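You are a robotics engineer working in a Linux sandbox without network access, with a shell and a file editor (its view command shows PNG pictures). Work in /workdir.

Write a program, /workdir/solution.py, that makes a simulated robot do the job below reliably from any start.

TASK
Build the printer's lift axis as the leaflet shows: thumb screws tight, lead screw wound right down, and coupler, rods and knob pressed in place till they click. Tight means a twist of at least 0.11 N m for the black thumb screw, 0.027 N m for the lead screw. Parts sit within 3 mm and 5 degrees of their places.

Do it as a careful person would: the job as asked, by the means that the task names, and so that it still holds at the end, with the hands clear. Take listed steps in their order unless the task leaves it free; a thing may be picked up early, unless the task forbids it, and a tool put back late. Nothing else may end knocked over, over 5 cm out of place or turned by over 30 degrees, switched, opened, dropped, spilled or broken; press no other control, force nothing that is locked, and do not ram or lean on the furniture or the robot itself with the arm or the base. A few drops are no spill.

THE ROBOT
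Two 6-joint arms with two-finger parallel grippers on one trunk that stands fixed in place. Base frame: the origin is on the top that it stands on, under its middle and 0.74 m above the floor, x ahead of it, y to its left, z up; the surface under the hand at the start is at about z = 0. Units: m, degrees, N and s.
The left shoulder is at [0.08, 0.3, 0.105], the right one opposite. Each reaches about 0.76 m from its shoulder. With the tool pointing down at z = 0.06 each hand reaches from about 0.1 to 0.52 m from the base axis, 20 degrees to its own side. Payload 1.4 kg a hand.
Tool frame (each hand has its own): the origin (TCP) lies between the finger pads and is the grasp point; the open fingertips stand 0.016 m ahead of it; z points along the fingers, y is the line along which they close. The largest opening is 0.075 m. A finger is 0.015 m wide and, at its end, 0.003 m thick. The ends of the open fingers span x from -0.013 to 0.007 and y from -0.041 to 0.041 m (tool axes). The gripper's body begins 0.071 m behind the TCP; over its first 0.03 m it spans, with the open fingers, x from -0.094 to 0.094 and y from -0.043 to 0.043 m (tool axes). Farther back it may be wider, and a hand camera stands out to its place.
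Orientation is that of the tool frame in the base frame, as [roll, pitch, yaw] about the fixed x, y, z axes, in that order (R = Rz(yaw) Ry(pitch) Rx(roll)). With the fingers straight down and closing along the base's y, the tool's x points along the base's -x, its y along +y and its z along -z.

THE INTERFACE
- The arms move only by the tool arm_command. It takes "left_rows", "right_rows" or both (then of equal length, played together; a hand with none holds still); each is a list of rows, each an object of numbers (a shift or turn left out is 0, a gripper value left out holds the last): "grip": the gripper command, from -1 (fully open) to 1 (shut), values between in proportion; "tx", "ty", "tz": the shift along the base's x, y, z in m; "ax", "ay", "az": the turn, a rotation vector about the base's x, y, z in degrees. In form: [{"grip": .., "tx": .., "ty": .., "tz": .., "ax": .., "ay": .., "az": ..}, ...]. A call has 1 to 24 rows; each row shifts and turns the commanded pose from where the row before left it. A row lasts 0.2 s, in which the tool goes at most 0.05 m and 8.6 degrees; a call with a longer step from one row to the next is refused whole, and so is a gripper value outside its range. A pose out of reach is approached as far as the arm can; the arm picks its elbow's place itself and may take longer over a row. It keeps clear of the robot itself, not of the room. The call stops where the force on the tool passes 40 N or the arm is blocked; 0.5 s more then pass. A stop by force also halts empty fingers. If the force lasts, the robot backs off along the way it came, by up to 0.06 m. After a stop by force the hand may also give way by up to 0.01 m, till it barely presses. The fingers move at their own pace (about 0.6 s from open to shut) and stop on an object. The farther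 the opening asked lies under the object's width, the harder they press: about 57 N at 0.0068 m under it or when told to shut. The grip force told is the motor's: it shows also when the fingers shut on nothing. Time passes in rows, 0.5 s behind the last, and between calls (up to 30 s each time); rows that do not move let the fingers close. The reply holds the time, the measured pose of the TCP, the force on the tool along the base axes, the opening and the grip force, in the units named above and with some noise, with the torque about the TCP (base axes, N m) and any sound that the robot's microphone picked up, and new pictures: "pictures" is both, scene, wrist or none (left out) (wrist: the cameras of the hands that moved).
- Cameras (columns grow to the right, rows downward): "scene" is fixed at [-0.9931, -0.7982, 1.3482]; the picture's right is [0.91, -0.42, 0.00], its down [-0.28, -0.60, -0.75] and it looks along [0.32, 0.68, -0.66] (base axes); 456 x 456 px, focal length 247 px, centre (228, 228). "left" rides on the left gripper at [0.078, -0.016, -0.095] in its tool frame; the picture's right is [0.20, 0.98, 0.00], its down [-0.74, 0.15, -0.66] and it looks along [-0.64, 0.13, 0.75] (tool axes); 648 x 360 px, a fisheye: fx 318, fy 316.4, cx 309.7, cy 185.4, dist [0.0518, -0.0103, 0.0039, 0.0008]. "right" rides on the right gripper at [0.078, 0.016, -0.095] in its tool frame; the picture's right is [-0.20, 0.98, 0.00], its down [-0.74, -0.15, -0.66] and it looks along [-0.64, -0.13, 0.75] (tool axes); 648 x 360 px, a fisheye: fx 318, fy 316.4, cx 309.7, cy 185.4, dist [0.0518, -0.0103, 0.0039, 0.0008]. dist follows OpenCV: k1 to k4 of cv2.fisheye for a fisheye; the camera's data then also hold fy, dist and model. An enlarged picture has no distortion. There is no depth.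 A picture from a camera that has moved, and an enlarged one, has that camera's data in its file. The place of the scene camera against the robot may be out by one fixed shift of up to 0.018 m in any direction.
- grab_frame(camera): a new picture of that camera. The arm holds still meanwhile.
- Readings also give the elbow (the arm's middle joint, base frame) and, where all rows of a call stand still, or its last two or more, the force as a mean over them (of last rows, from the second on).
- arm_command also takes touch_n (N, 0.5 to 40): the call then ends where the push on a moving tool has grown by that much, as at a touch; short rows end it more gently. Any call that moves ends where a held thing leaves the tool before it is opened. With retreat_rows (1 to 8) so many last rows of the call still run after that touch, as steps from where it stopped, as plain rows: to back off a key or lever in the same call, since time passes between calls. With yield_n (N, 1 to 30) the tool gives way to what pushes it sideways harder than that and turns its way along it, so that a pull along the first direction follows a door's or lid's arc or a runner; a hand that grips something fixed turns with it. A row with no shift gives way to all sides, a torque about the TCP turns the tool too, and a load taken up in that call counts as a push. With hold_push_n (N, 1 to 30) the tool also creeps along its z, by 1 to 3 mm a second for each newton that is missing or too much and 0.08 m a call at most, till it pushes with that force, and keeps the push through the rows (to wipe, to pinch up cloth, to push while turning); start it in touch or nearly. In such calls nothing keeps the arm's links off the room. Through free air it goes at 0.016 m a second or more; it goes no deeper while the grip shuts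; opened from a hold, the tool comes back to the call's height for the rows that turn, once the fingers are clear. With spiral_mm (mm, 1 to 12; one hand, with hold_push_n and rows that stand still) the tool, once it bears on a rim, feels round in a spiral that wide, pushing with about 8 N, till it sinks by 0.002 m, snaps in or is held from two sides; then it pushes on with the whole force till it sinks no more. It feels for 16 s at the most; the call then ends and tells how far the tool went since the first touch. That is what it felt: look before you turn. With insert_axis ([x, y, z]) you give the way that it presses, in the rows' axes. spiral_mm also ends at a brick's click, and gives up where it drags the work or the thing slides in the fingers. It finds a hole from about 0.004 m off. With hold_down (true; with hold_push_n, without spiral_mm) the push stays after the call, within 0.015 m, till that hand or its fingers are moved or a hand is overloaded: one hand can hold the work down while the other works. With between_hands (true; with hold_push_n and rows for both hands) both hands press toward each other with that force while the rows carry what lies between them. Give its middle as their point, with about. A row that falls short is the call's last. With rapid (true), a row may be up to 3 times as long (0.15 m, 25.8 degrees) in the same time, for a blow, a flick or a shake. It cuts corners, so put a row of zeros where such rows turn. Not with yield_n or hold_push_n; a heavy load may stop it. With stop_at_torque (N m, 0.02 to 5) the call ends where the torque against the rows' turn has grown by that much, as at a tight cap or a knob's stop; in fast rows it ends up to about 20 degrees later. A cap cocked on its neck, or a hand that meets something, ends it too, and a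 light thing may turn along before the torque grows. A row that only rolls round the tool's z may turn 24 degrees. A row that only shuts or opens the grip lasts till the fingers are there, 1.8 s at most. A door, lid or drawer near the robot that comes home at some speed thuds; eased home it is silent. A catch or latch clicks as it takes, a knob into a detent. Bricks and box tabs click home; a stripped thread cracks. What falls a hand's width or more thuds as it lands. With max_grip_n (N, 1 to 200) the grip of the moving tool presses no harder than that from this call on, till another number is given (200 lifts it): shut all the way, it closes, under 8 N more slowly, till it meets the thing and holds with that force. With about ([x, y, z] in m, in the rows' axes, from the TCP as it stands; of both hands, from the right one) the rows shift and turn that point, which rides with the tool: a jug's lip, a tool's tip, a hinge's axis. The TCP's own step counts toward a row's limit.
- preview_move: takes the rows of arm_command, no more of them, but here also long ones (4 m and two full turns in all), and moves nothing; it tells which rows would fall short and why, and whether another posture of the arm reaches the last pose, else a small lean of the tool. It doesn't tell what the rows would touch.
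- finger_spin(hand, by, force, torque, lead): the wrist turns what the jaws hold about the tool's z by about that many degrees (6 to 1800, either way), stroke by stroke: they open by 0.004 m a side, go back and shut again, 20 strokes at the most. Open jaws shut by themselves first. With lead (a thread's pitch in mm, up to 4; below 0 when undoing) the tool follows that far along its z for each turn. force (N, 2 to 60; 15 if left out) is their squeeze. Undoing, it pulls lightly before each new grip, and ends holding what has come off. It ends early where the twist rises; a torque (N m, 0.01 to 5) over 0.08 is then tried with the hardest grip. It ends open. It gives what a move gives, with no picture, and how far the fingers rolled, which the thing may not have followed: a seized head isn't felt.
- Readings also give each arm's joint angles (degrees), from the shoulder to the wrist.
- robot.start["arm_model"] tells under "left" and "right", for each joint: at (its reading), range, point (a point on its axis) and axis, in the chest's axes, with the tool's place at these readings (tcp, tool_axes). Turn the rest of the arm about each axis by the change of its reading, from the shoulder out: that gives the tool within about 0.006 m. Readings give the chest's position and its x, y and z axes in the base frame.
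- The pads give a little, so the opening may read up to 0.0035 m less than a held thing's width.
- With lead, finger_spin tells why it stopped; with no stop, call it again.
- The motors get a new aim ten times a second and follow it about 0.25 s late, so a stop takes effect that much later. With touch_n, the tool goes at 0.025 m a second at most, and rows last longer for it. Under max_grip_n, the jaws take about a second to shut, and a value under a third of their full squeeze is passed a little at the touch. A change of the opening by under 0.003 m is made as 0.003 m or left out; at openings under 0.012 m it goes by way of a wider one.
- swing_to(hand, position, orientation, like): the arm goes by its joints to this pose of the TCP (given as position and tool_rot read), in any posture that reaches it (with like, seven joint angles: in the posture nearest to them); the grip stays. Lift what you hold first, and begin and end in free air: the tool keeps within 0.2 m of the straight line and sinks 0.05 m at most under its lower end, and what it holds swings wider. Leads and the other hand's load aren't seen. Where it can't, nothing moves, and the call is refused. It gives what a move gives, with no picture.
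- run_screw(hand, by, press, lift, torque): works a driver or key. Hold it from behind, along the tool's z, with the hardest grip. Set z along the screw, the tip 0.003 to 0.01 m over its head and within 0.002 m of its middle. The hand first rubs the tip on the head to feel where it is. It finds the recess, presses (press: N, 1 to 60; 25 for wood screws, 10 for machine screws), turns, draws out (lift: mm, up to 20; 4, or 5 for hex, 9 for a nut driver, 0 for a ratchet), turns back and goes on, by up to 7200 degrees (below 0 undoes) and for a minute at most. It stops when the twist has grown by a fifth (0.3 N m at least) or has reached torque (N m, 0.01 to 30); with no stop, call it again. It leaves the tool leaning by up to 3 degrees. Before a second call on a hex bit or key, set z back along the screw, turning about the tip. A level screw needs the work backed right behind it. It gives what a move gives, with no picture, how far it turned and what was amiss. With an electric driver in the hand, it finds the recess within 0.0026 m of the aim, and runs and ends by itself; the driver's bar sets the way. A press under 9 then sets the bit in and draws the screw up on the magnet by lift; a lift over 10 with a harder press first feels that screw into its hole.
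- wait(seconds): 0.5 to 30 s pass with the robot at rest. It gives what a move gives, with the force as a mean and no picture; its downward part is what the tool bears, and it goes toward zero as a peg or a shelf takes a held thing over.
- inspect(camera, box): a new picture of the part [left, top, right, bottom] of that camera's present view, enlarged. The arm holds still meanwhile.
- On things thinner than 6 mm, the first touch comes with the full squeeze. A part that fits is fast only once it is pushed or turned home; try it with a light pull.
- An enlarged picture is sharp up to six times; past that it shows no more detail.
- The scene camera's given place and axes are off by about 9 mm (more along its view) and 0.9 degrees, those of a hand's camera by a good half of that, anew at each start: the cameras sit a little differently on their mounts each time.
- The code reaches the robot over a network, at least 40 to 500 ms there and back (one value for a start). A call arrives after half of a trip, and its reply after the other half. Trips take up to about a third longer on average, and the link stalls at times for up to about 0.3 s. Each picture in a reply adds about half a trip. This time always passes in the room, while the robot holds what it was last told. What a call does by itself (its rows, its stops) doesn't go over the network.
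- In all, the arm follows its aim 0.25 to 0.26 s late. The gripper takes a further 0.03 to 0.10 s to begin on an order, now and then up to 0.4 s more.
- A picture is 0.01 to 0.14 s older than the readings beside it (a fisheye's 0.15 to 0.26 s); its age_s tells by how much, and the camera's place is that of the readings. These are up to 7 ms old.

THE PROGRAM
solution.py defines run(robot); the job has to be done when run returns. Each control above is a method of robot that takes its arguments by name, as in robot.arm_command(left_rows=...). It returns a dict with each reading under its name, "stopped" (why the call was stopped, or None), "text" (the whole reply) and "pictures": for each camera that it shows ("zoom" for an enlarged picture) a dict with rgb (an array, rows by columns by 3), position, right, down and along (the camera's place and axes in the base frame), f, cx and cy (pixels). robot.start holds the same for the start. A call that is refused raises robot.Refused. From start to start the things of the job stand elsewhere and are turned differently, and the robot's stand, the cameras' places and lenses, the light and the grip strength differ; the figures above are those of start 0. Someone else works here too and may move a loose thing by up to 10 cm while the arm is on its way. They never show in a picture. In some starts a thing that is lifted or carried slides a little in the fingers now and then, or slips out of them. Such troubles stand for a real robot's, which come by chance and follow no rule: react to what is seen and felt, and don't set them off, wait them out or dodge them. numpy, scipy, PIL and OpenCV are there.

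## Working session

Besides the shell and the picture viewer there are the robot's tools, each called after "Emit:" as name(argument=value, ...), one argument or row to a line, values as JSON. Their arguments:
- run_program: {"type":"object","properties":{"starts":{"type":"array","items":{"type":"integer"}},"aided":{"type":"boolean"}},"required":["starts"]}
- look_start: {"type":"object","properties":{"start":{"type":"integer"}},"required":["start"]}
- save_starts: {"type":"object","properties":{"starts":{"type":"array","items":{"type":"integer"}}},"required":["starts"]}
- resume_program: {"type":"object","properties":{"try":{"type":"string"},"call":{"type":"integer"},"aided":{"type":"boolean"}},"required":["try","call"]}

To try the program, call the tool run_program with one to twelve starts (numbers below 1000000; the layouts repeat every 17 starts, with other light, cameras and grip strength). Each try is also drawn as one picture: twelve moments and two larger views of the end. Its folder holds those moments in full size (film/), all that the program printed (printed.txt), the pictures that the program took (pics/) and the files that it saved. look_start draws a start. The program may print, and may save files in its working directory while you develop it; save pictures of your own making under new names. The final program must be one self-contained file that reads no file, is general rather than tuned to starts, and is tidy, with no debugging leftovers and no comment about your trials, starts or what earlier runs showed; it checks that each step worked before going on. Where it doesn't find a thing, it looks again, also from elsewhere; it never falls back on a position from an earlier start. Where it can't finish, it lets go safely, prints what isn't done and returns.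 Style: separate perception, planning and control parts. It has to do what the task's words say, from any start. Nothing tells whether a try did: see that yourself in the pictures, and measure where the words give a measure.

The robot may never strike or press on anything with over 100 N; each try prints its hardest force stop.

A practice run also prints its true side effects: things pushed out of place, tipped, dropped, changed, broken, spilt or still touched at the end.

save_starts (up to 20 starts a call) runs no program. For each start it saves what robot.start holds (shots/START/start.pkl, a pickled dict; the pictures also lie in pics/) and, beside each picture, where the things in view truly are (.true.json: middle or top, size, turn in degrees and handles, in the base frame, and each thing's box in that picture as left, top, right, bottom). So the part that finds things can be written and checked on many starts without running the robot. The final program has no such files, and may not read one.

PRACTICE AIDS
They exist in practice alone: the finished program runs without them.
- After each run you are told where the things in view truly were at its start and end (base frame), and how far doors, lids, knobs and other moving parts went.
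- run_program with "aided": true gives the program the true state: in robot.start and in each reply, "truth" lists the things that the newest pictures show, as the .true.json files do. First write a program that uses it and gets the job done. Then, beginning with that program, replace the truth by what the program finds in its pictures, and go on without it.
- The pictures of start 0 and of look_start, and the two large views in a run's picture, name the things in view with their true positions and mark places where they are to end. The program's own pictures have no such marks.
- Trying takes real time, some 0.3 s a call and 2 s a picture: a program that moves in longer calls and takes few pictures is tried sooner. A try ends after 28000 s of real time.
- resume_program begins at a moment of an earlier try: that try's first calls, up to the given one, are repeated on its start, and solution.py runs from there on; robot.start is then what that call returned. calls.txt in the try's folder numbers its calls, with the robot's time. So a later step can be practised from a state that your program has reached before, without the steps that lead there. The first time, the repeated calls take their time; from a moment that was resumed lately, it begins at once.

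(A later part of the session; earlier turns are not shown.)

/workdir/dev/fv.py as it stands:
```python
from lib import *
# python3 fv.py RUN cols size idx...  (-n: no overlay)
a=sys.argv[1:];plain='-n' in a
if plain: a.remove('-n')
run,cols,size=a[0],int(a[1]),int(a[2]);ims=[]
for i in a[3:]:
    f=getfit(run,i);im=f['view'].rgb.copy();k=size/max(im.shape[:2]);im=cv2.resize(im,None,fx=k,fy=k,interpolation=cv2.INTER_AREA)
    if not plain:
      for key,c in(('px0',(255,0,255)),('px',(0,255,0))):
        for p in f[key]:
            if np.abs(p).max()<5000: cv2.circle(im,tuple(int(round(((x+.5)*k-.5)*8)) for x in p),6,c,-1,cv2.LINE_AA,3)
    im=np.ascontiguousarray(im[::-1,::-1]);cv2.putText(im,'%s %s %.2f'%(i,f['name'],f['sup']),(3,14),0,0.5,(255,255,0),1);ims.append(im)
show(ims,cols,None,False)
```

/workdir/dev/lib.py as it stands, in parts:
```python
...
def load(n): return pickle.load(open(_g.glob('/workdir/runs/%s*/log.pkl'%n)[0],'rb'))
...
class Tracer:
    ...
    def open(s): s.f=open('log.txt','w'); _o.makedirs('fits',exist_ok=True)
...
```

Emit:
run_program(
  starts=[1,2,4,5,9,10],
  aided=true,
)

```text
start 1: the program ran to its end; ended at 1893 s after 1065 calls; force stops 2, the hardest at 44 N; side effects: none; picture: runs/044_start1/film.png
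truly, at the start (base frame, m): axis foot middle [0.179, 0.1, 0.023], turned -87.0 degrees; lift motor middle [0.118, -0.152, 0.03], turned -88.0 degrees; motor strap middle [0.274, 0.284, 0.004], turned -68.0 degrees; stop sleeve middle [0.285, -0.005, 0.03], turned 16.0 degrees; brass bushing middle [0.366, 0.159, 0.012], turned -54.0 degrees; stop sleeve middle [0.348, 0.11, 0.03], turned 104.0 degrees; brass bushing middle [0.271, 0.131, 0.012], turned -177.0 degrees; lift carriage middle [0.226, -0.231, 0.01], turned -39.0 degrees; top block middle [0.125, -0.04, 0.009], turned 153.0 degrees; black thumb screw middle [0.362, -0.162, 0.026], turned 90.0 degrees; guide rod middle [0.362, -0.036, 0.09], turned 90.0 degrees; black thumb screw middle [0.408, -0.217, 0.006], turned -22.0 degrees; guide rod middle [0.362, -0.078, 0.09], turned 90.0 degrees; shaft coupler middle [0.259, 0.2, 0.01], turned 31.0 degrees; lead screw middle [0.362, -0.12, 0.073], turned 90.0 degrees; jog knob middle [0.248, 0.379, 0.009], turned 66.0 degrees
truly, at the end (base frame, m): axis foot middle [0.178, 0.102, 0.023], turned -89.0 degrees; motor strap middle [0.178, 0.102, 0.05], turned -89.0 degrees; stop sleeve middle [0.285, -0.005, 0.03], turned 16.0 degrees; brass bushing middle [0.222, -0.108, 0.012], turned 81.0 degrees; stop sleeve middle [0.348, 0.11, 0.03], turned 104.0 degrees; brass bushing middle [0.271, 0.131, 0.012], turned -177.0 degrees; lift carriage middle [0.226, -0.231, 0.01], turned -39.0 degrees; top block middle [0.125, -0.04, 0.009], turned 153.0 degrees; guide rod middle [0.178, 0.151, 0.042], turned 27.0 degrees; guide rod middle [0.362, -0.078, 0.09], turned 90.0 degrees; jog knob middle [0.248, 0.379, 0.009], turned 66.0 degrees; output carrier middle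 [0.197, 0.485, 0.018], turned -105.0 degrees; output bearing middle [0.267, 0.472, 0.004], turned 90.0 degrees; filament drive wheel middle [0.33, 0.472, 0.009], turned 90.0 degrees; ring gear middle [0.214, 0.576, 0.015], turned -82.0 degrees; gearbox cover middle [0.324, 0.559, 0.007], turned -100.0 degrees
Stopped, as the rod 1 is not where it was. Not done: fit the rod 1, fit the rod 2, fit the sleeve 1, fit the sleeve 2, fit the carriage, fit the bushing 1, fit the bushing 2, seat the bushings, fit the lead screw, wind the lead screw down, fit the top block, fit the knob

start 2: the program ran to its end; ended at 2266 s after 1459 calls; force stops 1, the hardest at 40 N; side effects: none; picture: runs/044_start2/film.png
truly, at the start (base frame, m): axis foot middle [0.227, -0.158, 0.023], turned -140.0 degrees; lift motor middle [0.373, -0.055, 0.03], turned 119.0 degrees; motor strap middle [0.31, 0.124, 0.004], turned -93.0 degrees; stop sleeve middle [0.394, 0.019, 0.03], turned 170.0 degrees; brass bushing middle [0.501, -0.245, 0.012], turned -14.0 degrees; lift carriage middle [0.301, -0.311, 0.01], turned -157.0 degrees; top block middle [0.527, -0.382, 0.009], turned -41.0 degrees; black thumb screw middle [0.412, -0.312, 0.026], turned 90.0 degrees; guide rod middle [0.412, -0.186, 0.09], turned 90.0 degrees; black thumb screw middle [0.418, -0.405, 0.009], turned -134.0 degrees; guide rod middle [0.412, -0.225, 0.09], turned 90.0 degrees; shaft coupler middle [0.353, 0.227, 0.01], turned 21.0 degrees; lead screw middle [0.412, -0.273, 0.073], turned 91.0 degrees; jog knob middle [0.405, 0.178, 0.009], turned 43.0 degrees; filament drive wheel middle [0.38, 0.322, 0.009], turned 90.0 degrees; output bearing middle [0.317, 0.322, 0.004], turned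 90.0 degrees
truly, at the end (base frame, m): axis foot middle [0.228, -0.16, 0.023], turned -140.0 degrees; brass bushing middle [0.26, -0.133, 0.101], turned -105.0 degrees; top block middle [0.228, -0.16, 0.175], turned 40.0 degrees; shaft coupler middle [0.228, -0.16, 0.069], turned -116.0 degrees; lead screw middle [0.228, -0.16, 0.138], turned 147.0 degrees; jog knob middle [0.228, -0.16, 0.202], turned 52.0 degrees; ring gear middle [0.264, 0.426, 0.015], turned -82.0 degrees; output bearing middle [0.317, 0.322, 0.004], turned 90.0 degrees; gearbox cover middle [0.374, 0.409, 0.007], turned -100.0 degrees; filament drive wheel middle [0.38, 0.322, 0.009], turned 90.0 degrees; planet carrier middle [0.247, 0.665, 0.014], turned -70.0 degrees; leaflet middle [0.591, 0.55, 0.133], turned -90.0 degrees
The lift axis is built.

start 4: the program ran to its end; ended at 2465 s after 1341 calls; force stops 0; side effects: none; picture: runs/044_start4/film.png
truly, at the start (base frame, m): axis foot middle [0.255, 0.019, 0.023], turned -4.0 degrees; lift motor middle [0.376, 0.099, 0.03], turned 2.0 degrees; motor strap middle [0.3, 0.17, 0.004], turned -71.0 degrees; stop sleeve middle [0.265, -0.079, 0.03], turned 115.0 degrees; brass bushing middle [0.27, -0.143, 0.012], turned 23.0 degrees; lift carriage middle [0.164, -0.142, 0.01], turned 51.0 degrees; top block middle [0.259, -0.244, 0.009], turned -92.0 degrees; black thumb screw middle [0.325, -0.248, 0.006], turned 180.0 degrees; guide rod middle [0.362, -0.086, 0.09], turned 90.0 degrees; black thumb screw middle [0.444, -0.27, 0.009], turned -124.0 degrees; guide rod middle [0.362, -0.128, 0.09], turned 90.0 degrees; lead screw middle [0.362, -0.17, 0.073], turned 90.0 degrees; jog knob middle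 [0.346, 0.254, 0.009], turned 24.0 degrees; filament drive wheel middle [0.33, 0.422, 0.009], turned 90.0 degrees; output bearing middle [0.267, 0.422, 0.004], turned 90.0 degrees; gearbox cover middle [0.324, 0.509, 0.007], turned -100.0 degrees
truly, at the end (base frame, m): axis foot middle [0.254, 0.019, 0.023], turned -4.0 degrees; lift motor middle [0.254, 0.018, 0.038], turned -94.0 degrees; motor strap middle [0.254, 0.019, 0.05], turned 175.0 degrees; stop sleeve middle [0.212, 0.022, 0.058], turned 40.0 degrees; lift carriage middle [0.254, 0.019, 0.098], turned 175.0 degrees; top block middle [0.254, 0.019, 0.175], turned -4.0 degrees; guide rod middle [0.296, 0.016, 0.093], turned -124.0 degrees; lead screw middle [0.254, 0.019, 0.138], turned 116.0 degrees; jog knob middle [0.254, 0.019, 0.202], turned -11.0 degrees; output carrier middle [0.197, 0.435, 0.018], turned -105.0 degrees; output bearing middle [0.267, 0.422, 0.004], turned 90.0 degrees; ring gear middle [0.214, 0.526, 0.015], turned -82.0 degrees; filament drive wheel middle [0.33, 0.422, 0.009], turned 90.0 degrees; gearbox cover middle [0.324, 0.509, 0.007], turned -100.0 degrees; planet carrier middle [0.197, 0.765, 0.014], turned -70.0 degrees; leaflet middle [0.541, 0.65, 0.133], turned -90.0 degrees
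The lift axis is built.

start 5: the program ran to its end; ended at 1880 s after 1124 calls; force stops 0; side effects: none; picture: runs/044_start5/film.png
truly, at the start (base frame, m): axis foot middle [0.305, -0.155, 0.023], turned -96.0 degrees; lift motor middle [0.092, 0.104, 0.03], turned -2.0 degrees; stop sleeve middle [0.313, 0.144, 0.03], turned -166.0 degrees; brass bushing middle [0.358, 0.012, 0.012], turned 89.0 degrees; stop sleeve middle [0.184, -0.199, 0.03], turned -163.0 degrees; brass bushing middle [0.44, 0.045, 0.012], turned -135.0 degrees; lift carriage middle [0.221, -0.311, 0.01], turned -22.0 degrees; top block middle [0.343, -0.425, 0.009], turned 104.0 degrees; black thumb screw middle [0.461, -0.387, 0.009], turned -100.0 degrees; guide rod middle [0.412, -0.236, 0.09], turned 90.0 degrees; black thumb screw middle [0.413, -0.494, 0.009], turned 122.0 degrees; guide rod middle [0.412, -0.278, 0.09], turned 90.0 degrees; shaft coupler middle [0.448, -0.062, 0.01], turned -113.0 degrees; lead screw middle [0.412, -0.32, 0.073], turned 90.0 degrees; jog knob middle [0.288, 0.017, 0.009], turned -113.0 degrees; filament drive wheel middle [0.38, 0.272, 0.009], turned 90.0 degrees
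truly, at the end (base frame, m): axis foot middle [0.305, -0.156, 0.023], turned -94.0 degrees; lift motor middle [0.306, -0.156, 0.038], turned -4.0 degrees; motor strap middle [0.305, -0.156, 0.05], turned -95.0 degrees; stop sleeve middle [0.309, -0.114, 0.058], turned 56.0 degrees; stop sleeve middle [0.302, -0.198, 0.058], turned -30.0 degrees; lift carriage middle [0.305, -0.156, 0.098], turned 86.0 degrees; top block middle [0.305, -0.156, 0.175], turned -94.0 degrees; lead screw middle [0.305, -0.156, 0.138], turned 132.0 degrees; jog knob middle [0.305, -0.156, 0.202], turned -131.0 degrees; ring gear middle [0.264, 0.376, 0.015], turned -82.0 degrees; gearbox cover middle [0.374, 0.359, 0.007], turned -100.0 degrees; planet carrier middle [0.247, 0.615, 0.014], turned -70.0 degrees; output bearing middle [0.317, 0.272, 0.004], turned 90.0 degrees; filament drive wheel middle [0.38, 0.272, 0.009], turned 90.0 degrees; leaflet middle [0.591, 0.5, 0.133], turned -90.0 degrees
The lift axis is built.

start 9: the program ran to its end; ended at 29 s after 35 calls; force stops 0; side effects: none; picture: runs/044_start9/film.png
truly, at the start (base frame, m): axis foot middle [0.357, -0.237, 0.023], turned 177.0 degrees; lift motor middle [0.095, -0.144, 0.03], turned -49.0 degrees; brass bushing middle [0.253, -0.419, 0.012], turned -76.0 degrees; lift carriage middle [0.136, -0.465, 0.01], turned 106.0 degrees; top block middle [0.303, -0.553, 0.009], turned -121.0 degrees; black thumb screw middle [0.358, -0.442, 0.009], turned -110.0 degrees; guide rod middle [0.412, -0.336, 0.09], turned 90.0 degrees; guide rod middle [0.412, -0.378, 0.09], turned 90.0 degrees; shaft coupler middle [0.358, -0.045, 0.01], turned -164.0 degrees; lead screw middle [0.412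, -0.42, 0.073], turned 90.0 degrees; jog knob middle [0.44, -0.034, 0.009], turned -128.0 degrees; gearbox cover middle [0.374, 0.259, 0.007], turned -100.0 degrees; filament drive wheel middle [0.38, 0.172, 0.009], turned 90.0 degrees; ring gear middle [0.264, 0.276, 0.015], turned -82.0 degrees; output bearing middle [0.317, 0.172, 0.004], turned 90.0 degrees; output carrier middle [0.247, 0.185, 0.018], turned -105.0 degrees
truly, at the end (base frame, m): axis foot middle [0.357, -0.237, 0.023], turned 177.0 degrees; lift motor middle [0.095, -0.144, 0.03], turned -49.0 degrees; brass bushing middle [0.253, -0.419, 0.012], turned -76.0 degrees; lift carriage middle [0.136, -0.465, 0.01], turned 106.0 degrees; top block middle [0.303, -0.553, 0.009], turned -121.0 degrees; black thumb screw middle [0.358, -0.442, 0.009], turned -110.0 degrees; guide rod middle [0.412, -0.336, 0.09], turned 90.0 degrees; black thumb screw middle [0.458, -0.507, 0.009], turned 169.0 degrees; guide rod middle [0.412, -0.378, 0.09], turned 90.0 degrees; shaft coupler middle [0.358, -0.045, 0.01], turned -164.0 degrees; lead screw middle [0.412, -0.42, 0.073], turned 90.0 degrees; jog knob middle [0.44, -0.034, 0.009], turned -128.0 degrees; ring gear middle [0.264, 0.276, 0.015], turned -82.0 degrees; output carrier middle [0.247, 0.185, 0.018], turned -105.0 degrees; gearbox cover middle [0.374, 0.259, 0.007], turned -100.0 degrees; output bearing middle [0.317, 0.172, 0.004], turned 90.0 degrees
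Stopped, as swing_to was refused: it found no way there; nothing moved. Not done: find the parts, turn the foot into reach, fit the motor, fit the strap, fit the screw 1, fit the screw 2, run screw 1 in, tighten screw 2, tighten screw 1, fit the coupler, fit the rod 1, fit the rod 2, fit the sleeve 1, fit the sleeve 2, fit the carriage, fit the bushing 1, fit the bushing 2, seat the bushings, fit the lead screw, wind the lead screw down, fit the top block, fit the knob
The left hand is not clear, as swing_to was refused: it found no way there; nothing moved.
The left hand is not clear, as swing_to was refused: it found no way there; nothing moved.

start 10: the program ran to its end; ended at 2301 s after 1255 calls; force stops 0; side effects: none; picture: runs/044_start10/film.png
truly, at the start (base frame, m): axis foot middle [0.245, -0.085, 0.023], turned -101.0 degrees; motor strap middle [0.18, 0.171, 0.004], turned -101.0 degrees; stop sleeve middle [0.432, -0.326, 0.03], turned -118.0 degrees; stop sleeve middle [0.365, -0.042, 0.03], turned -116.0 degrees; lift carriage middle [0.262, -0.354, 0.01], turned -31.0 degrees; top block middle [0.224, -0.233, 0.009], turned -163.0 degrees; black thumb screw middle [0.418, -0.24, 0.009], turned -160.0 degrees; guide rod middle [0.362, -0.136, 0.09], turned 90.0 degrees; black thumb screw middle [0.38, -0.375, 0.009], turned -90.0 degrees; guide rod middle [0.362, -0.178, 0.09], turned 90.0 degrees; shaft coupler middle [0.333, 0.055, 0.01], turned -90.0 degrees; lead screw middle [0.362, -0.22, 0.073], turned 90.0 degrees; jog knob middle [0.258, 0.119, 0.009], turned -17.0 degrees; filament drive wheel middle [0.33, 0.372, 0.009], turned 90.0 degrees; output bearing middle [0.267, 0.372, 0.004], turned 90.0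 degrees; gearbox cover middle [0.324, 0.459, 0.007], turned -100.0 degrees
truly, at the end (base frame, m): axis foot middle [0.244, -0.086, 0.023], turned -102.0 degrees; lift motor middle [0.244, -0.086, 0.038], turned 168.0 degrees; motor strap middle [0.243, -0.086, 0.05], turned -102.0 degrees; stop sleeve middle [0.235, -0.127, 0.058], turned -177.0 degrees; brass bushing middle [0.253, -0.045, 0.101], turned 59.0 degrees; stop sleeve middle [0.253, -0.045, 0.058], turned 142.0 degrees; brass bushing middle [0.235, -0.127, 0.101], turned 53.0 degrees; lift carriage middle [0.244, -0.086, 0.098], turned 78.0 degrees; top block middle [0.244, -0.086, 0.175], turned -102.0 degrees; black thumb screw middle [0.274, -0.092, 0.053], turned -175.0 degrees; guide rod middle [0.253, -0.045, 0.093], turned 92.0 degrees; black thumb screw middle [0.213, -0.079, 0.052], turned -33.0 degrees; guide rod middle [0.235, -0.127, 0.093], turned 108.0 degrees; shaft coupler middle [0.244, -0.086, 0.07], turned -84.0 degrees; lead screw middle [0.244, -0.086, 0.138], turned 123.0 degrees; jog knob middle [0.244, -0.086, 0.202], turned -29.0 degrees
The lift axis is built.
```

```bash
cd /workdir/dev; W=250 ./lg 044_start9 | head -50; cat ../runs/044_start9/calls.txt | head -40 | cut -c1-200
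```

```text
[0 0] STEP find the parts cpu 1 rss 111 
[4 6] MISHAP Setback a pose is out of reach ['survey', 'rise', 'glide', 'line', 'postures']
[10 13] MISHAP Setback a pose is out of reach ['survey', 'rise', 'glide', 'line', 'postures']
[16 20] MISHAP Setback a pose is out of reach ['survey', 'rise', 'glide', 'line', 'postures']
[19 22]   reply arm_command {} None ["left hand out of reach, approached as far as the arm can: row 4 (row 4: the arm would meet the robot's body; short by 0.016 m and 1.0 degrees)"]
[19 23] MISHAP Setback swing_to was refused: it found no way there; nothing moved ['survey', 'rise', 'glide', 'follow', 'send', 'find_aim', 'call']
[19 23] MISHAP Setback swing_to was refused: it found no way there; nothing moved ['recover', 'find_aim', 'call']
[19 23] MISHAP Setback swing_to was refused: it found no way there; nothing moved ['recover', 'find_aim', 'call']
[19 23] MISHAP Setback swing_to was refused: it found no way there; nothing moved ['recover', 'find_aim', 'call']
[19 23] MISHAP Setback swing_to was refused: it found no way there; nothing moved ['recover', 'find_aim', 'call']
[19 23] MISHAP Setback swing_to was refused: it found no way there; nothing moved ['recover', 'find_aim', 'call']
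[19 23] MISHAP Setback swing_to was refused: it found no way there; nothing moved ['recover', 'find_aim', 'call']
[19 23] MISHAP Setback swing_to was refused: it found no way there; nothing moved ['recover', 'find_aim', 'call']
[19 23] MISHAP Setback swing_to was refused: it found no way there; nothing moved ['recover', 'find_aim', 'call']
[19 23] MISHAP Setback swing_to was refused: it found no way there; nothing moved ['recover', 'find_aim', 'call']
[19 23] MISHAP Setback swing_to was refused: it found no way there; nothing moved ['recover', 'find_aim', 'call']
[22 29] END 
1 1.3 s arm_command
2 3.0 s arm_command
3 4.7 s arm_command
4 5.9 s arm_command
5 6.8 s swing_to
6 7.6 s swing_to
7 9.7 s arm_command
8 11.1 s arm_command
9 12.0 s arm_command
10 13.0 s arm_command
11 13.9 s swing_to
12 14.8 s swing_to
13 16.6 s arm_command
14 18.1 s arm_command
15 19.0 s arm_command
16 20.0 s arm_command
17 20.9 s swing_to
18 21.7 s swing_to
19 23.2 s arm_command
20 25.8 s swing_to
21 26.8 s swing_to
22 29.2 s arm_command
```

```bash
cd /workdir/dev && W=230 ./lg 044_start1/ 'STEP fit the coupler' | head -70
```

```text
awk: fatal: cannot open file `/workdir/runs/044_start1/0000.ck/log.txt' for reading: Not a directory
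```

```bash
cd /workdir/dev && cat > lg <<'E'
#!/bin/bash
# lg RUN [from-regex] : log without good fits
d=/workdir/runs/$1; [ -d $d ] || d=$(ls -d /workdir/runs/$1* | head -1)
awk -v r="${2:-.}" '$0~r{p=1} p' $d/log.txt | grep -vE "^ +[~^]+$|^Traceback|^  File .*(exp|solution).py" | awk '!/fit#/ || /BAD/' | cut -c1-${W:-230}
E
W=230 ./lg 044_start1 'STEP fit the coupler' | head -70; python3 - <<'E'
import pickle
s=pickle.load(open('/workdir/shots/9/start.pkl','rb'))
print({k:v for k,v in s.items() if k.startswith(('left','right'))})
E
```

```text
[532 1001] STEP fit the coupler cpu 38 rss 499 foot [0.178, 0.101] -88 | screw 1 [0, 0, 0]/0 | screw 2 [0, -1, 0]/0
[532 1001] move name=coupler hand=left cost=6.5334 tilt=50.0 pinch=[0.0015 0.     0.0163] relay=False
[539 1010] gripped name=coupler w=0.0179 miss=[ 0.1 -0.6  0.2]
[555 1033] enter name=coupler attempt=0 miss=0.3783 past=1.2309 F=[-0.5  6.1  7.1]
[568 1043] enter name=coupler attempt=1 miss=0.4589 past=5.9536 F=[ 0.  -0.5  0.8]
[570 1046] lowered name=coupler height=1.417 floor=2.0 F=[1.9 3.2 2.4]
[571 1048] press push=4.0 height=2.661 F=[0.6 2.6 6.4] lat=[ 0.  -0.3]
[572 1050] press push=7.0 height=2.9983 F=[-0.8 -2.9  4.9] lat=[-0.3  0.2]
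[573 1052] press push=10.0 height=4.3709 F=[-1.1 -1.5  9.6] lat=[-0.3 -0.6]
[574 1054] press push=13.0 height=5.6351 F=[-1.4 -4.1  9.8] lat=[-0.2 -0.5]
[575 1055] press push=16.0 height=6.6784 F=[ 0.9 -4.6 16.6] lat=[-1.3 -0.9]
[576 1057] press push=19.0 height=7.5905 F=[-2.7 -9.5 14.4] lat=[-1.1 -1.2]
[577 1057]   reply arm_command {} None ['heard: snap']
[577 1059] press push=22.0 height=7.6864 F=[-1.6 -8.5 16.7] lat=[-1.1 -1.1]
[582 1065] check name=coupler seen=True off=[ 1.3894 -0.445   0.005 ] angle=0.5803
[582 1065] STEP fit the rod 1 cpu 40 rss 499 foot [0.178, 0.102] -89 | screw 2 [0, 0, 0]/0 | coupler [1, 0, -1]/0
[582 1065] move name=rod 1 hand=left cost=1.2765 tilt=10.0 pinch=[0.    0.    0.108] relay=False
[591 1076] gripped name=rod 1 w=0.009 miss=[0.2 0.  0.1]
[600 1098] fit#154 right rod 1 sup 0.27 n 83 surprise 2.3 BAD [ 5.1  0.   0.  -0.  -1.5  0. ]
[601 1098] fit#155 left rod 1 sup 0.35 n 118 surprise 1.3 BAD [ 0.4  0.4  0.4  0.1 -0.8 -0. ]
[603 1098] hunt name=rod 1 merit=0.49 change=[ 10.8  -0.3 -10.1  -0.5  -4.5   0.8]
[603 1098] fit#157 left rod 1 sup 0.37 n 90 surprise 2.0 BAD [-0.3  0.6  0.4  0.3  0.5  0. ]
[603 1098] hunt name=rod 1 merit=0.4608 change=[10.6  0.2 -7.6  0.9 -4.4  0. ]
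[603 1098] fit#159 left rod 1 sup 0.24 n 104 surprise 1.9 BAD [-0.4  1.9 -0.1  0.6  0.1 -0. ]
[603 1098] hunt name=rod 1 merit=0.4519 change=[10.7 -1.3 -7.9 -0.3 -4.5 -0.8]
[603 1098] fit#161 left rod 1 sup 0.29 n 104 surprise 2.0 BAD [ 0.5  1.9 -0.1  0.7 -0.4 -0. ]
[614 1115] SETTLE [[1.0, 0.8, 10.1], [2.9, 0.4, 9.9], [4.7, -0.1, 9.4], [6.8, -0.9, 8.8], [7.7, -0.9, 8.9], [8.2, -1.2, 8.4], [10.2, -1.9, 8.3], [10.9, -1.8, 8.7], [11.8, -1.8, 8.4], [13.5, -1.3, 6.8]] dq [ 0.21  0.14 -0.79  0.03 
[615 1116] MISHAP Setback the rod 1 does not go in ['fit', 'put', 'lower', 'enter']
[626 1136] fit#165 left rod 1 sup 0.11 n 88 surprise 0.1 BAD [-0. -0. -0. -0.  0.  0.]
[637 1150] SETTLE [[-3.4, 2.0, -2.0], [-0.7, 1.7, -1.4], [-0.5, 1.1, -0.6], [-1.7, 1.2, -1.3], [-1.3, 1.5, -0.7], [-0.9, 1.2, -0.4], [-1.1, 0.5, -0.5], [0.1, 0.9, 0.2], [-1.3, 1.1, -1.5], [-1.1, 1.0, -0.6]] dq [0.22 0.15 0.06 0.18
[638 1152] enter name=rod 1 attempt=0 miss=1.1415 past=6.0526 F=[ 0.3 -0.4  0.2]
[640 1155] lowered name=rod 1 height=7.6044 floor=2.0 F=[0.  2.2 8.9]
[641 1157] press push=4 height=8.7006 F=[-2.   0.5  1.1] lat=[-5.8 -2.8]
[642 1159] press push=7 height=9.0584 F=[-0.9 -0.3  2.6] lat=[-3.9 -2.1]
[643 1161] press push=10 height=9.5979 F=[-1.9 -1.6  4.3] lat=[-4.2 -2.1]
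[644 1163] press push=13 height=9.8968 F=[-1.5 -0.5  8.2] lat=[-4.8 -3.3]
[645 1165] press push=16 height=10.1304 F=[-1.8 -3.1 16.2] lat=[-5.8 -3.6]
[646 1167] press push=19 height=10.03 F=[-3.  -2.7 13.8] lat=[-5.9 -4.2]
[647 1168] press push=22 height=10.94 F=[-1.8 -2.2 16.3] lat=[-5.9 -5.3]
[648 1170] press push=25 height=11.1196 F=[-1.8 -3.  17.6] lat=[-7.7 -5.4]
[649 1172] press push=28 height=10.5803 F=[-3.1 -3.8 19.2] lat=[-8.  -6.1]
[650 1174] press push=31 height=9.7865 F=[-1.8 -3.8 22.7] lat=[-9.4 -5.7]
[654 1180] fit#166 left rod 1 sup 0.41 n 125 surprise 4.2 BAD [-0.4  3.   0.2  2.4  1.2 -0. ]
[655 1180] fit#167 right rod 1 sup 0.20 n 120 surprise 0.5 BAD [-0.2  0.1  0.8  0.1 -0.   0. ]
[657 1180] hunt name=rod 1 merit=0.3499 change=[ 0.1  2.7 -3.8  1.5  3.2 -0. ]
[657 1180] fit#168 left rod 1 sup 0.47 n 129 surprise 1.0 BAD [-0.   0.7 -3.4  0.5  0.5  0. ]
[657 1180] fit#169 right rod 1 sup 0.29 n 122 surprise 2.9 BAD [-2.1  1.2  8.   0.6 -0.8  0. ]
[657 1180] hunt name=rod 1 merit=0.3459 change=[3.1 2.5 4.4 0.6 6.3 1.6]
[657 1180] fit#170 left rod 1 sup 0.42 n 111 surprise 1.4 BAD [ 0.3  0.2 -5.5 -0.1  1.3 -0. ]
[657 1180] fit#171 right rod 1 sup 0.31 n 106 surprise 1.8 BAD [ 1.1 -0.9 -3.9  1.1  1.2  0. ]
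[657 1180] hunt name=rod 1 merit=0.3402 change=[-0.7  2.1 -1.7  2.4 -1.2  3.1]
[657 1180] fit#172 left rod 1 sup 0.46 n 121 surprise 3.7 BAD [  0.7   1.8 -11.    0.6   3.9  -0.1]
[657 1180] fit#173 right rod 1 sup 0.27 n 118 surprise 2.5 BAD [-1.4  1.   5.   1.6  2.4 -0. ]
[663 1193] fit#175 left rod 1 sup 0.05 n 148 surprise 1.3 BAD [ 0.3  0.1  2.1 -0.7 -0.2  0. ]
[664 1193] hunt name=rod 1 merit=0.1251 change=[ 0.4 -0.9 11.6 -4.9 -1.6  2.2]
[664 1193] fit#176 left rod 1 sup 0.14 n 153 surprise 1.6 BAD [ 0.3 -0.2  1.8  1.7 -2.2 -0.1]
[664 1193] hunt name=rod 1 merit=0.1086 change=[ 1.4  1.4  3.4 -3.8 -1.3 -2.9]
[664 1193] fit#177 left rod 1 sup 0.04 n 145 surprise 1.8 BAD [-0.5 -0.1 -6.1  1.2 -1.5 -0. ]
[664 1193] hunt name=rod 1 merit=0.1028 change=[ 1.4 -0.4 13.6 -3.6 -1.3  2.7]
[664 1193] fit#178 left rod 1 sup 0.11 n 150 surprise 1.9 BAD [ 0.5  0.6 -4.  -2.8 -0.4  0. ]
[667 1198] fit#180 left rod 1 sup 0.18 n 146 surprise 1.9 BAD [-0.1  1.   2.3 -0.1  0.5  0. ]
[668 1198] hunt name=rod 1 merit=0.2867 change=[-1.1  1.2 -0.5  0.9 -5.1  3.1]
[668 1198] fit#181 left rod 1 sup 0.32 n 153 surprise 0.3 BAD [-0.1  0.1  0.9  0.1 -0.4  0. ]
[668 1198] hunt name=rod 1 merit=0.2784 change=[-1.6  1.2  0.1  1.2 -5.3 -1.7]
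[668 1198] fit#182 left rod 1 sup 0.31 n 152 surprise 0.4 BAD [-0.   0.   1.1  0.1 -0.5  0. ]
[668 1198] hunt name=rod 1 merit=0.2582 change=[-1.4  1.2 -3.1  0.8 -3.7  0.7]
[668 1198] fit#183 left rod 1 sup 0.29 n 148 surprise 0.9 BAD [-0.1  0.   2.6  0.2 -1.2  0. ]
[668 1198] check name=rod 1 seen=None off=[0. 0. 2.] angle=0.0
[668 1198] MISHAP Missing the rod 1 is not where it was ['fit', 'check']
[675 1207] fit#186 left rod 1 sup 0.09 n 147 surprise 1.8 BAD [ 0.6 -0.1  1.4 -0.4  1.3 -0. ]
{'left_position': [0.3967, 0.2954, 0.1138], 'left_tool_rot': [-179.6, -1.0, -179.9], 'left_wrist_force': [-0.1, 0.0, -0.1], 'left_moment': [-0.01, -0.02, -0.01], 'left_gripper_width': 0.075, 'left_gripper_force': 0.1, 'left_joint angles': [0.5, 25.3, 0.0, 76.2, 79.5, 89.6, 0.6], 'left_elbow': [0.1932, 0.2989, 0.344], 'right_position': [0.1878, -0.6243, 0.124], 'right_tool_rot': [-178.5, 0.2, 179.7], 'right_wrist_force': [-0.3, -0.6, -0.4], 'right_moment': [0.01, 0.03, -0.01], 'right_gripper_width': 0.075, 'right_gripper_force': 0.0, 'right_joint angles': [-61.9, 19.7, 0.0, 81.6, 77.2, 90.5, -61.5], 'right_elbow': [0.111, -0.3959, 0.3541]}
```

```bash
cd /workdir/dev && python3 - <<'E'
import pickle
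for i in range(17):
    s=pickle.load(open('/workdir/shots/%d/start.pkl'%i,'rb'))
    print(i,s['left_position'],s['left_tool_rot'],s['right_position'],s['right_tool_rot'])
E
python3 fv.py 044_start1 4 400 154 155 157 165 166 167 168 175
```

```text
0 [0.3974, 0.295, 0.1172] [-179.4, -0.3, 179.9] [0.3972, -0.2951, 0.1193] [179.6, -1.8, 179.9]
1 [0.3979, 0.2954, 0.1033] [-179.6, -0.7, -179.9] [0.3967, -0.2976, 0.1195] [-179.7, -1.9, 179.9]
2 [0.3982, 0.2957, 0.1251] [-179.6, -0.5, -179.7] [0.3971, -0.2917, 0.1243] [178.7, -1.0, 179.9]
3 [0.3949, 0.2954, 0.1092] [-179.5, -1.3, -179.8] [0.3989, -0.2953, 0.1188] [179.6, -1.4, -180.0]
4 [0.3972, 0.2955, 0.1122] [-179.7, -0.8, -179.8] [0.3965, -0.2957, 0.1191] [179.6, -2.0, 179.8]
5 [0.3976, 0.2952, 0.1242] [-179.6, -0.9, -179.8] [0.3041, -0.2959, 0.1264] [179.5, -2.0, -180.0]
6 [0.3964, 0.2952, 0.1132] [-179.6, -1.0, -179.9] [0.396, -0.2946, 0.1199] [179.5, -2.0, 179.9]
7 [0.3953, 0.295, 0.1216] [-179.6, -1.4, -179.8] [0.3966, -0.2908, 0.1242] [178.8, -1.2, -179.9]
8 [0.397, 0.2953, 0.1132] [-179.5, -0.8, -179.7] [0.3973, -0.2955, 0.1195] [179.5, -1.8, 180.0]
9 [0.3967, 0.2954, 0.1138] [-179.6, -1.0, -179.9] [0.1878, -0.6243, 0.124] [-178.5, 0.2, 179.7]
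10 [0.3956, 0.2954, 0.1121] [-179.5, -1.3, -179.7] [0.3969, -0.2954, 0.119] [179.5, -2.0, 179.9]
11 [0.3968, 0.2952, 0.1066] [-179.5, -0.9, -179.9] [0.3979, -0.2952, 0.1184] [179.6, -1.7, 179.9]
12 [0.3966, 0.2956, 0.1152] [-179.6, -1.1, -179.9] [0.3939, -0.2956, 0.1218] [179.5, -2.4, 179.9]
13 [0.3983, 0.295, 0.1197] [-179.4, -0.6, -180.0] [0.3967, -0.2951, 0.1191] [179.6, -1.9, 179.8]
14 [0.3967, 0.2949, 0.1126] [-179.6, -1.0, -180.0] [0.3978, -0.2952, 0.1189] [179.5, -1.6, 179.9]
15 [0.3964, 0.2947, 0.127] [-179.5, -1.1, 179.9] [0.3991, -0.296, 0.1274] [179.6, -1.2, 179.7]
16 [0.3979, 0.2953, 0.1034] [-179.5, -0.6, -179.9] [0.3974, -0.2951, 0.1193] [179.6, -1.8, 180.0]
```

View /tmp/a.png

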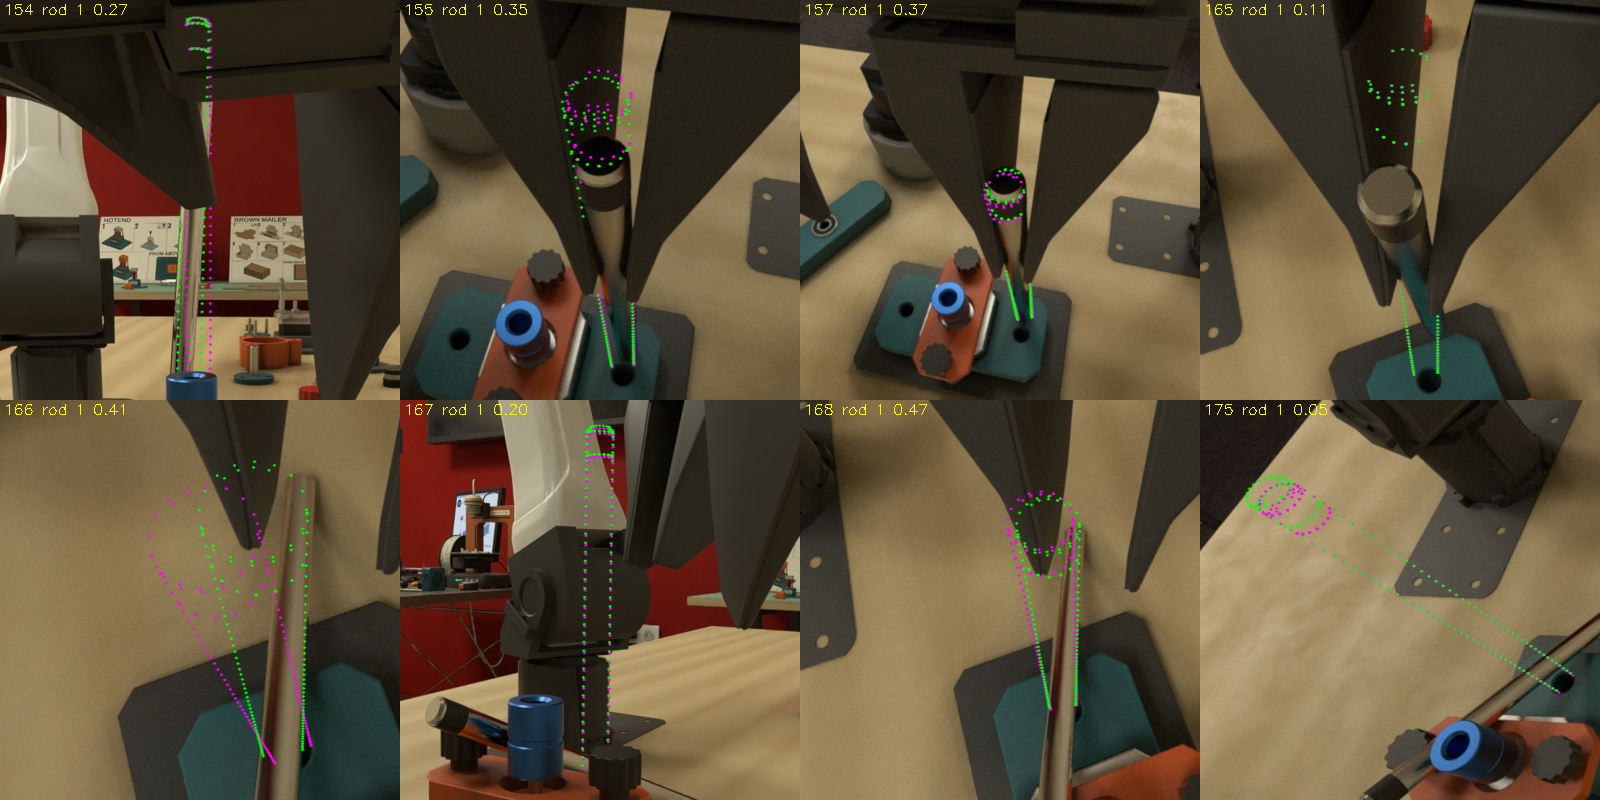

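```bash
cd /workdir/dev && for s in 1 2 4 5 10; do echo == $s; grep -E "MISHAP|hunt" ../runs/044_start$s/log.txt | cut -c1-150 | head -24; done
```

```text
== 1
[131 231] MISHAP BadGrasp the motor cannot reach its place in this grasp ['fit', 'put', '__init__']
[139 244] hunt name=motor merit=0.8607 change=[ 1.5 -0.1 -4.9 -0.  -3.4 -0.1]
[603 1098] hunt name=rod 1 merit=0.49 change=[ 10.8  -0.3 -10.1  -0.5  -4.5   0.8]
[603 1098] hunt name=rod 1 merit=0.4608 change=[10.6  0.2 -7.6  0.9 -4.4  0. ]
[603 1098] hunt name=rod 1 merit=0.4519 change=[10.7 -1.3 -7.9 -0.3 -4.5 -0.8]
[615 1116] MISHAP Setback the rod 1 does not go in ['fit', 'put', 'lower', 'enter']
[657 1180] hunt name=rod 1 merit=0.3499 change=[ 0.1  2.7 -3.8  1.5  3.2 -0. ]
[657 1180] hunt name=rod 1 merit=0.3459 change=[3.1 2.5 4.4 0.6 6.3 1.6]
[657 1180] hunt name=rod 1 merit=0.3402 change=[-0.7  2.1 -1.7  2.4 -1.2  3.1]
[664 1193] hunt name=rod 1 merit=0.1251 change=[ 0.4 -0.9 11.6 -4.9 -1.6  2.2]
[664 1193] hunt name=rod 1 merit=0.1086 change=[ 1.4  1.4  3.4 -3.8 -1.3 -2.9]
[664 1193] hunt name=rod 1 merit=0.1028 change=[ 1.4 -0.4 13.6 -3.6 -1.3  2.7]
[668 1198] hunt name=rod 1 merit=0.2867 change=[-1.1  1.2 -0.5  0.9 -5.1  3.1]
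[668 1198] hunt name=rod 1 merit=0.2784 change=[-1.6  1.2  0.1  1.2 -5.3 -1.7]
[668 1198] hunt name=rod 1 merit=0.2582 change=[-1.4  1.2 -3.1  0.8 -3.7  0.7]
[668 1198] MISHAP Missing the rod 1 is not where it was ['fit', 'check']
[676 1207] hunt name=rod 1 merit=0.2068 change=[ 0.9  1.   2.7 -0.7  4.   4.4]
[676 1207] hunt name=rod 1 merit=0.1931 change=[ 0.7  2.  -2.8  3.7  5.1  4.6]
[676 1207] hunt name=rod 1 merit=0.1883 change=[ 1.  -1.  10.   2.3  3.1  4.3]
[680 1215] hunt name=rod 1 merit=0.3753 change=[-3.   0.1 -5.4  0.  -0.4  0.7]
[680 1215] hunt name=rod 1 merit=0.3537 change=[  1.7   0.6 -20.9   1.3  -8.1  -1.2]
[680 1215] hunt name=rod 1 merit=0.3534 change=[  0.3   0.6 -14.7   0.4  -3.4   4.5]
[795 1438] MISHAP Setback the right arm stopped: stopped in row 15 (right hand): the force on the tool passed its limit at 44 N (the readings are from
[800 1442] hunt name=rod 1 merit=0.3942 change=[-3.9 -2.5 -9.1 -2.1  1.5 -0.7]
== 2
[693 1186] MISHAP Setback the coupler does not go in ['fit', 'put', 'lower', 'enter']
[786 1290] MISHAP Setback the coupler does not go in ['fit', 'put', 'lower', 'enter']
[867 1381] MISHAP Setback the coupler does not go in ['fit', 'put', 'lower', 'enter']
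[886 1408] MISHAP Setback the left arm stopped: stopped in row 4 (left hand): the force on the tool passed its limit at 40 N (the readings are from af
[1410 2177] MISHAP Missing the knob is not where it was ['fit', 'fetch', 'take', 'grasp', 'close_on']
== 4
[161 307] MISHAP BadGrasp the strap cannot reach its place in this grasp ['fit', 'put', '__init__']
[183 342] MISHAP BadGrasp the strap cannot reach its place in this grasp ['fit', 'put', '__init__']
[208 381] MISHAP BadGrasp the strap cannot reach its place in this grasp ['fit', 'put', '__init__']
[229 413] MISHAP BadGrasp the strap cannot reach its place in this grasp ['fit', 'put', '__init__']
[311 549] hunt name=screw 1 merit=0.9045 change=[ -1.1  -1.5  -3.8 -15.1   0.    4.2]
[416 725] MISHAP Setback the screw 1 has stopped short of the strap ['tighten']
== 5
== 10
[246 450] hunt name=screw 2 merit=0.6295 change=[ 0.5 -2.2  4.4 10.2 -0.8 -0. ]
[249 453] hunt name=screw 2 merit=0.641 change=[-0.1 -3.5 -0.  -7.   0.5  0.1]
[252 456] hunt name=screw 2 merit=0.6462 change=[ 0.3 -5.   0.2 -8.4 -0.2  0.3]
[257 470] MISHAP Missing the screw 2 is not where it was ['fit', 'fetch', 'take', 'grasp', 'close_on']
[263 479] hunt name=screw 2 merit=0.7086 change=[  0.   -5.5   1.1 -12.4  -0.3   0.2]
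[284 517] hunt name=screw 2 merit=0.4756 change=[ 11.4  -1.8   2.4  -0.1 -10.3  -0.4]
[284 517] hunt name=screw 2 merit=0.472 change=[-6.6  0.8  8.1  2.   7.7 -0.4]
[284 517] hunt name=screw 2 merit=0.4704 change=[ 10.2  -0.9   1.5  -0.3 -11.7   0.3]
[302 546] hunt name=screw 2 merit=0.5028 change=[ 0.1  2.   0.  -4.  -0.1  1. ]
[302 546] hunt name=screw 2 merit=0.4982 change=[ 0.  -0.1  0.1 -6.2 -0.   1.8]
[302 546] hunt name=screw 2 merit=0.4843 change=[ 0.   1.7 -0.1 -4.4 -0.   1.2]
[303 546] hunt name=screw 2 merit=0.5192 change=[ 0.1  1.5 -0.1 -3.3 -0.   0.7]
[303 546] hunt name=screw 2 merit=0.5167 change=[ 0.   1.6 -0.1 -2.8  0.   0.8]
[303 546] hunt name=screw 2 merit=0.5097 change=[-0.   1.7 -0.1 -2.6  0.   0.8]
[303 546] MISHAP Missing the screw 2 is not where it was ['fit', 'fetch', 'take', 'grasp']
[308 553] hunt name=screw 2 merit=0.4603 change=[ 0.   4.1  0.4  5.   0.1 -1.4]
[308 553] hunt name=screw 2 merit=0.4542 change=[ 0.2 -2.1  0.2 -6.3 -0.   1.9]
[308 553] hunt name=screw 2 merit=0.4496 change=[ 0.  -1.9  0.2 -6.4  0.2  1.7]
[309 553] hunt name=screw 2 merit=0.4869 change=[ 0.2 -2.1  0.3 -6.9  0.   1.8]
[309 553] hunt name=screw 2 merit=0.4824 change=[-0.1  4.   0.4  4.6  0.5 -1.1]
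[309 553] hunt name=screw 2 merit=0.4823 change=[ 0.2 -3.1  0.4 -8.9 -0.1  2.4]
[313 561] hunt name=screw 2 merit=0.549 change=[-0.4 -0.4 -1.5 -3.   0.   0.9]
[313 561] hunt name=screw 2 merit=0.5338 change=[-0.4 -1.  -1.7 -5.7 -0.   1.6]
[313 561] hunt name=screw 2 merit=0.5241 change=[-0.3  4.2 -1.8  8.2 -0.2 -2.3]
```

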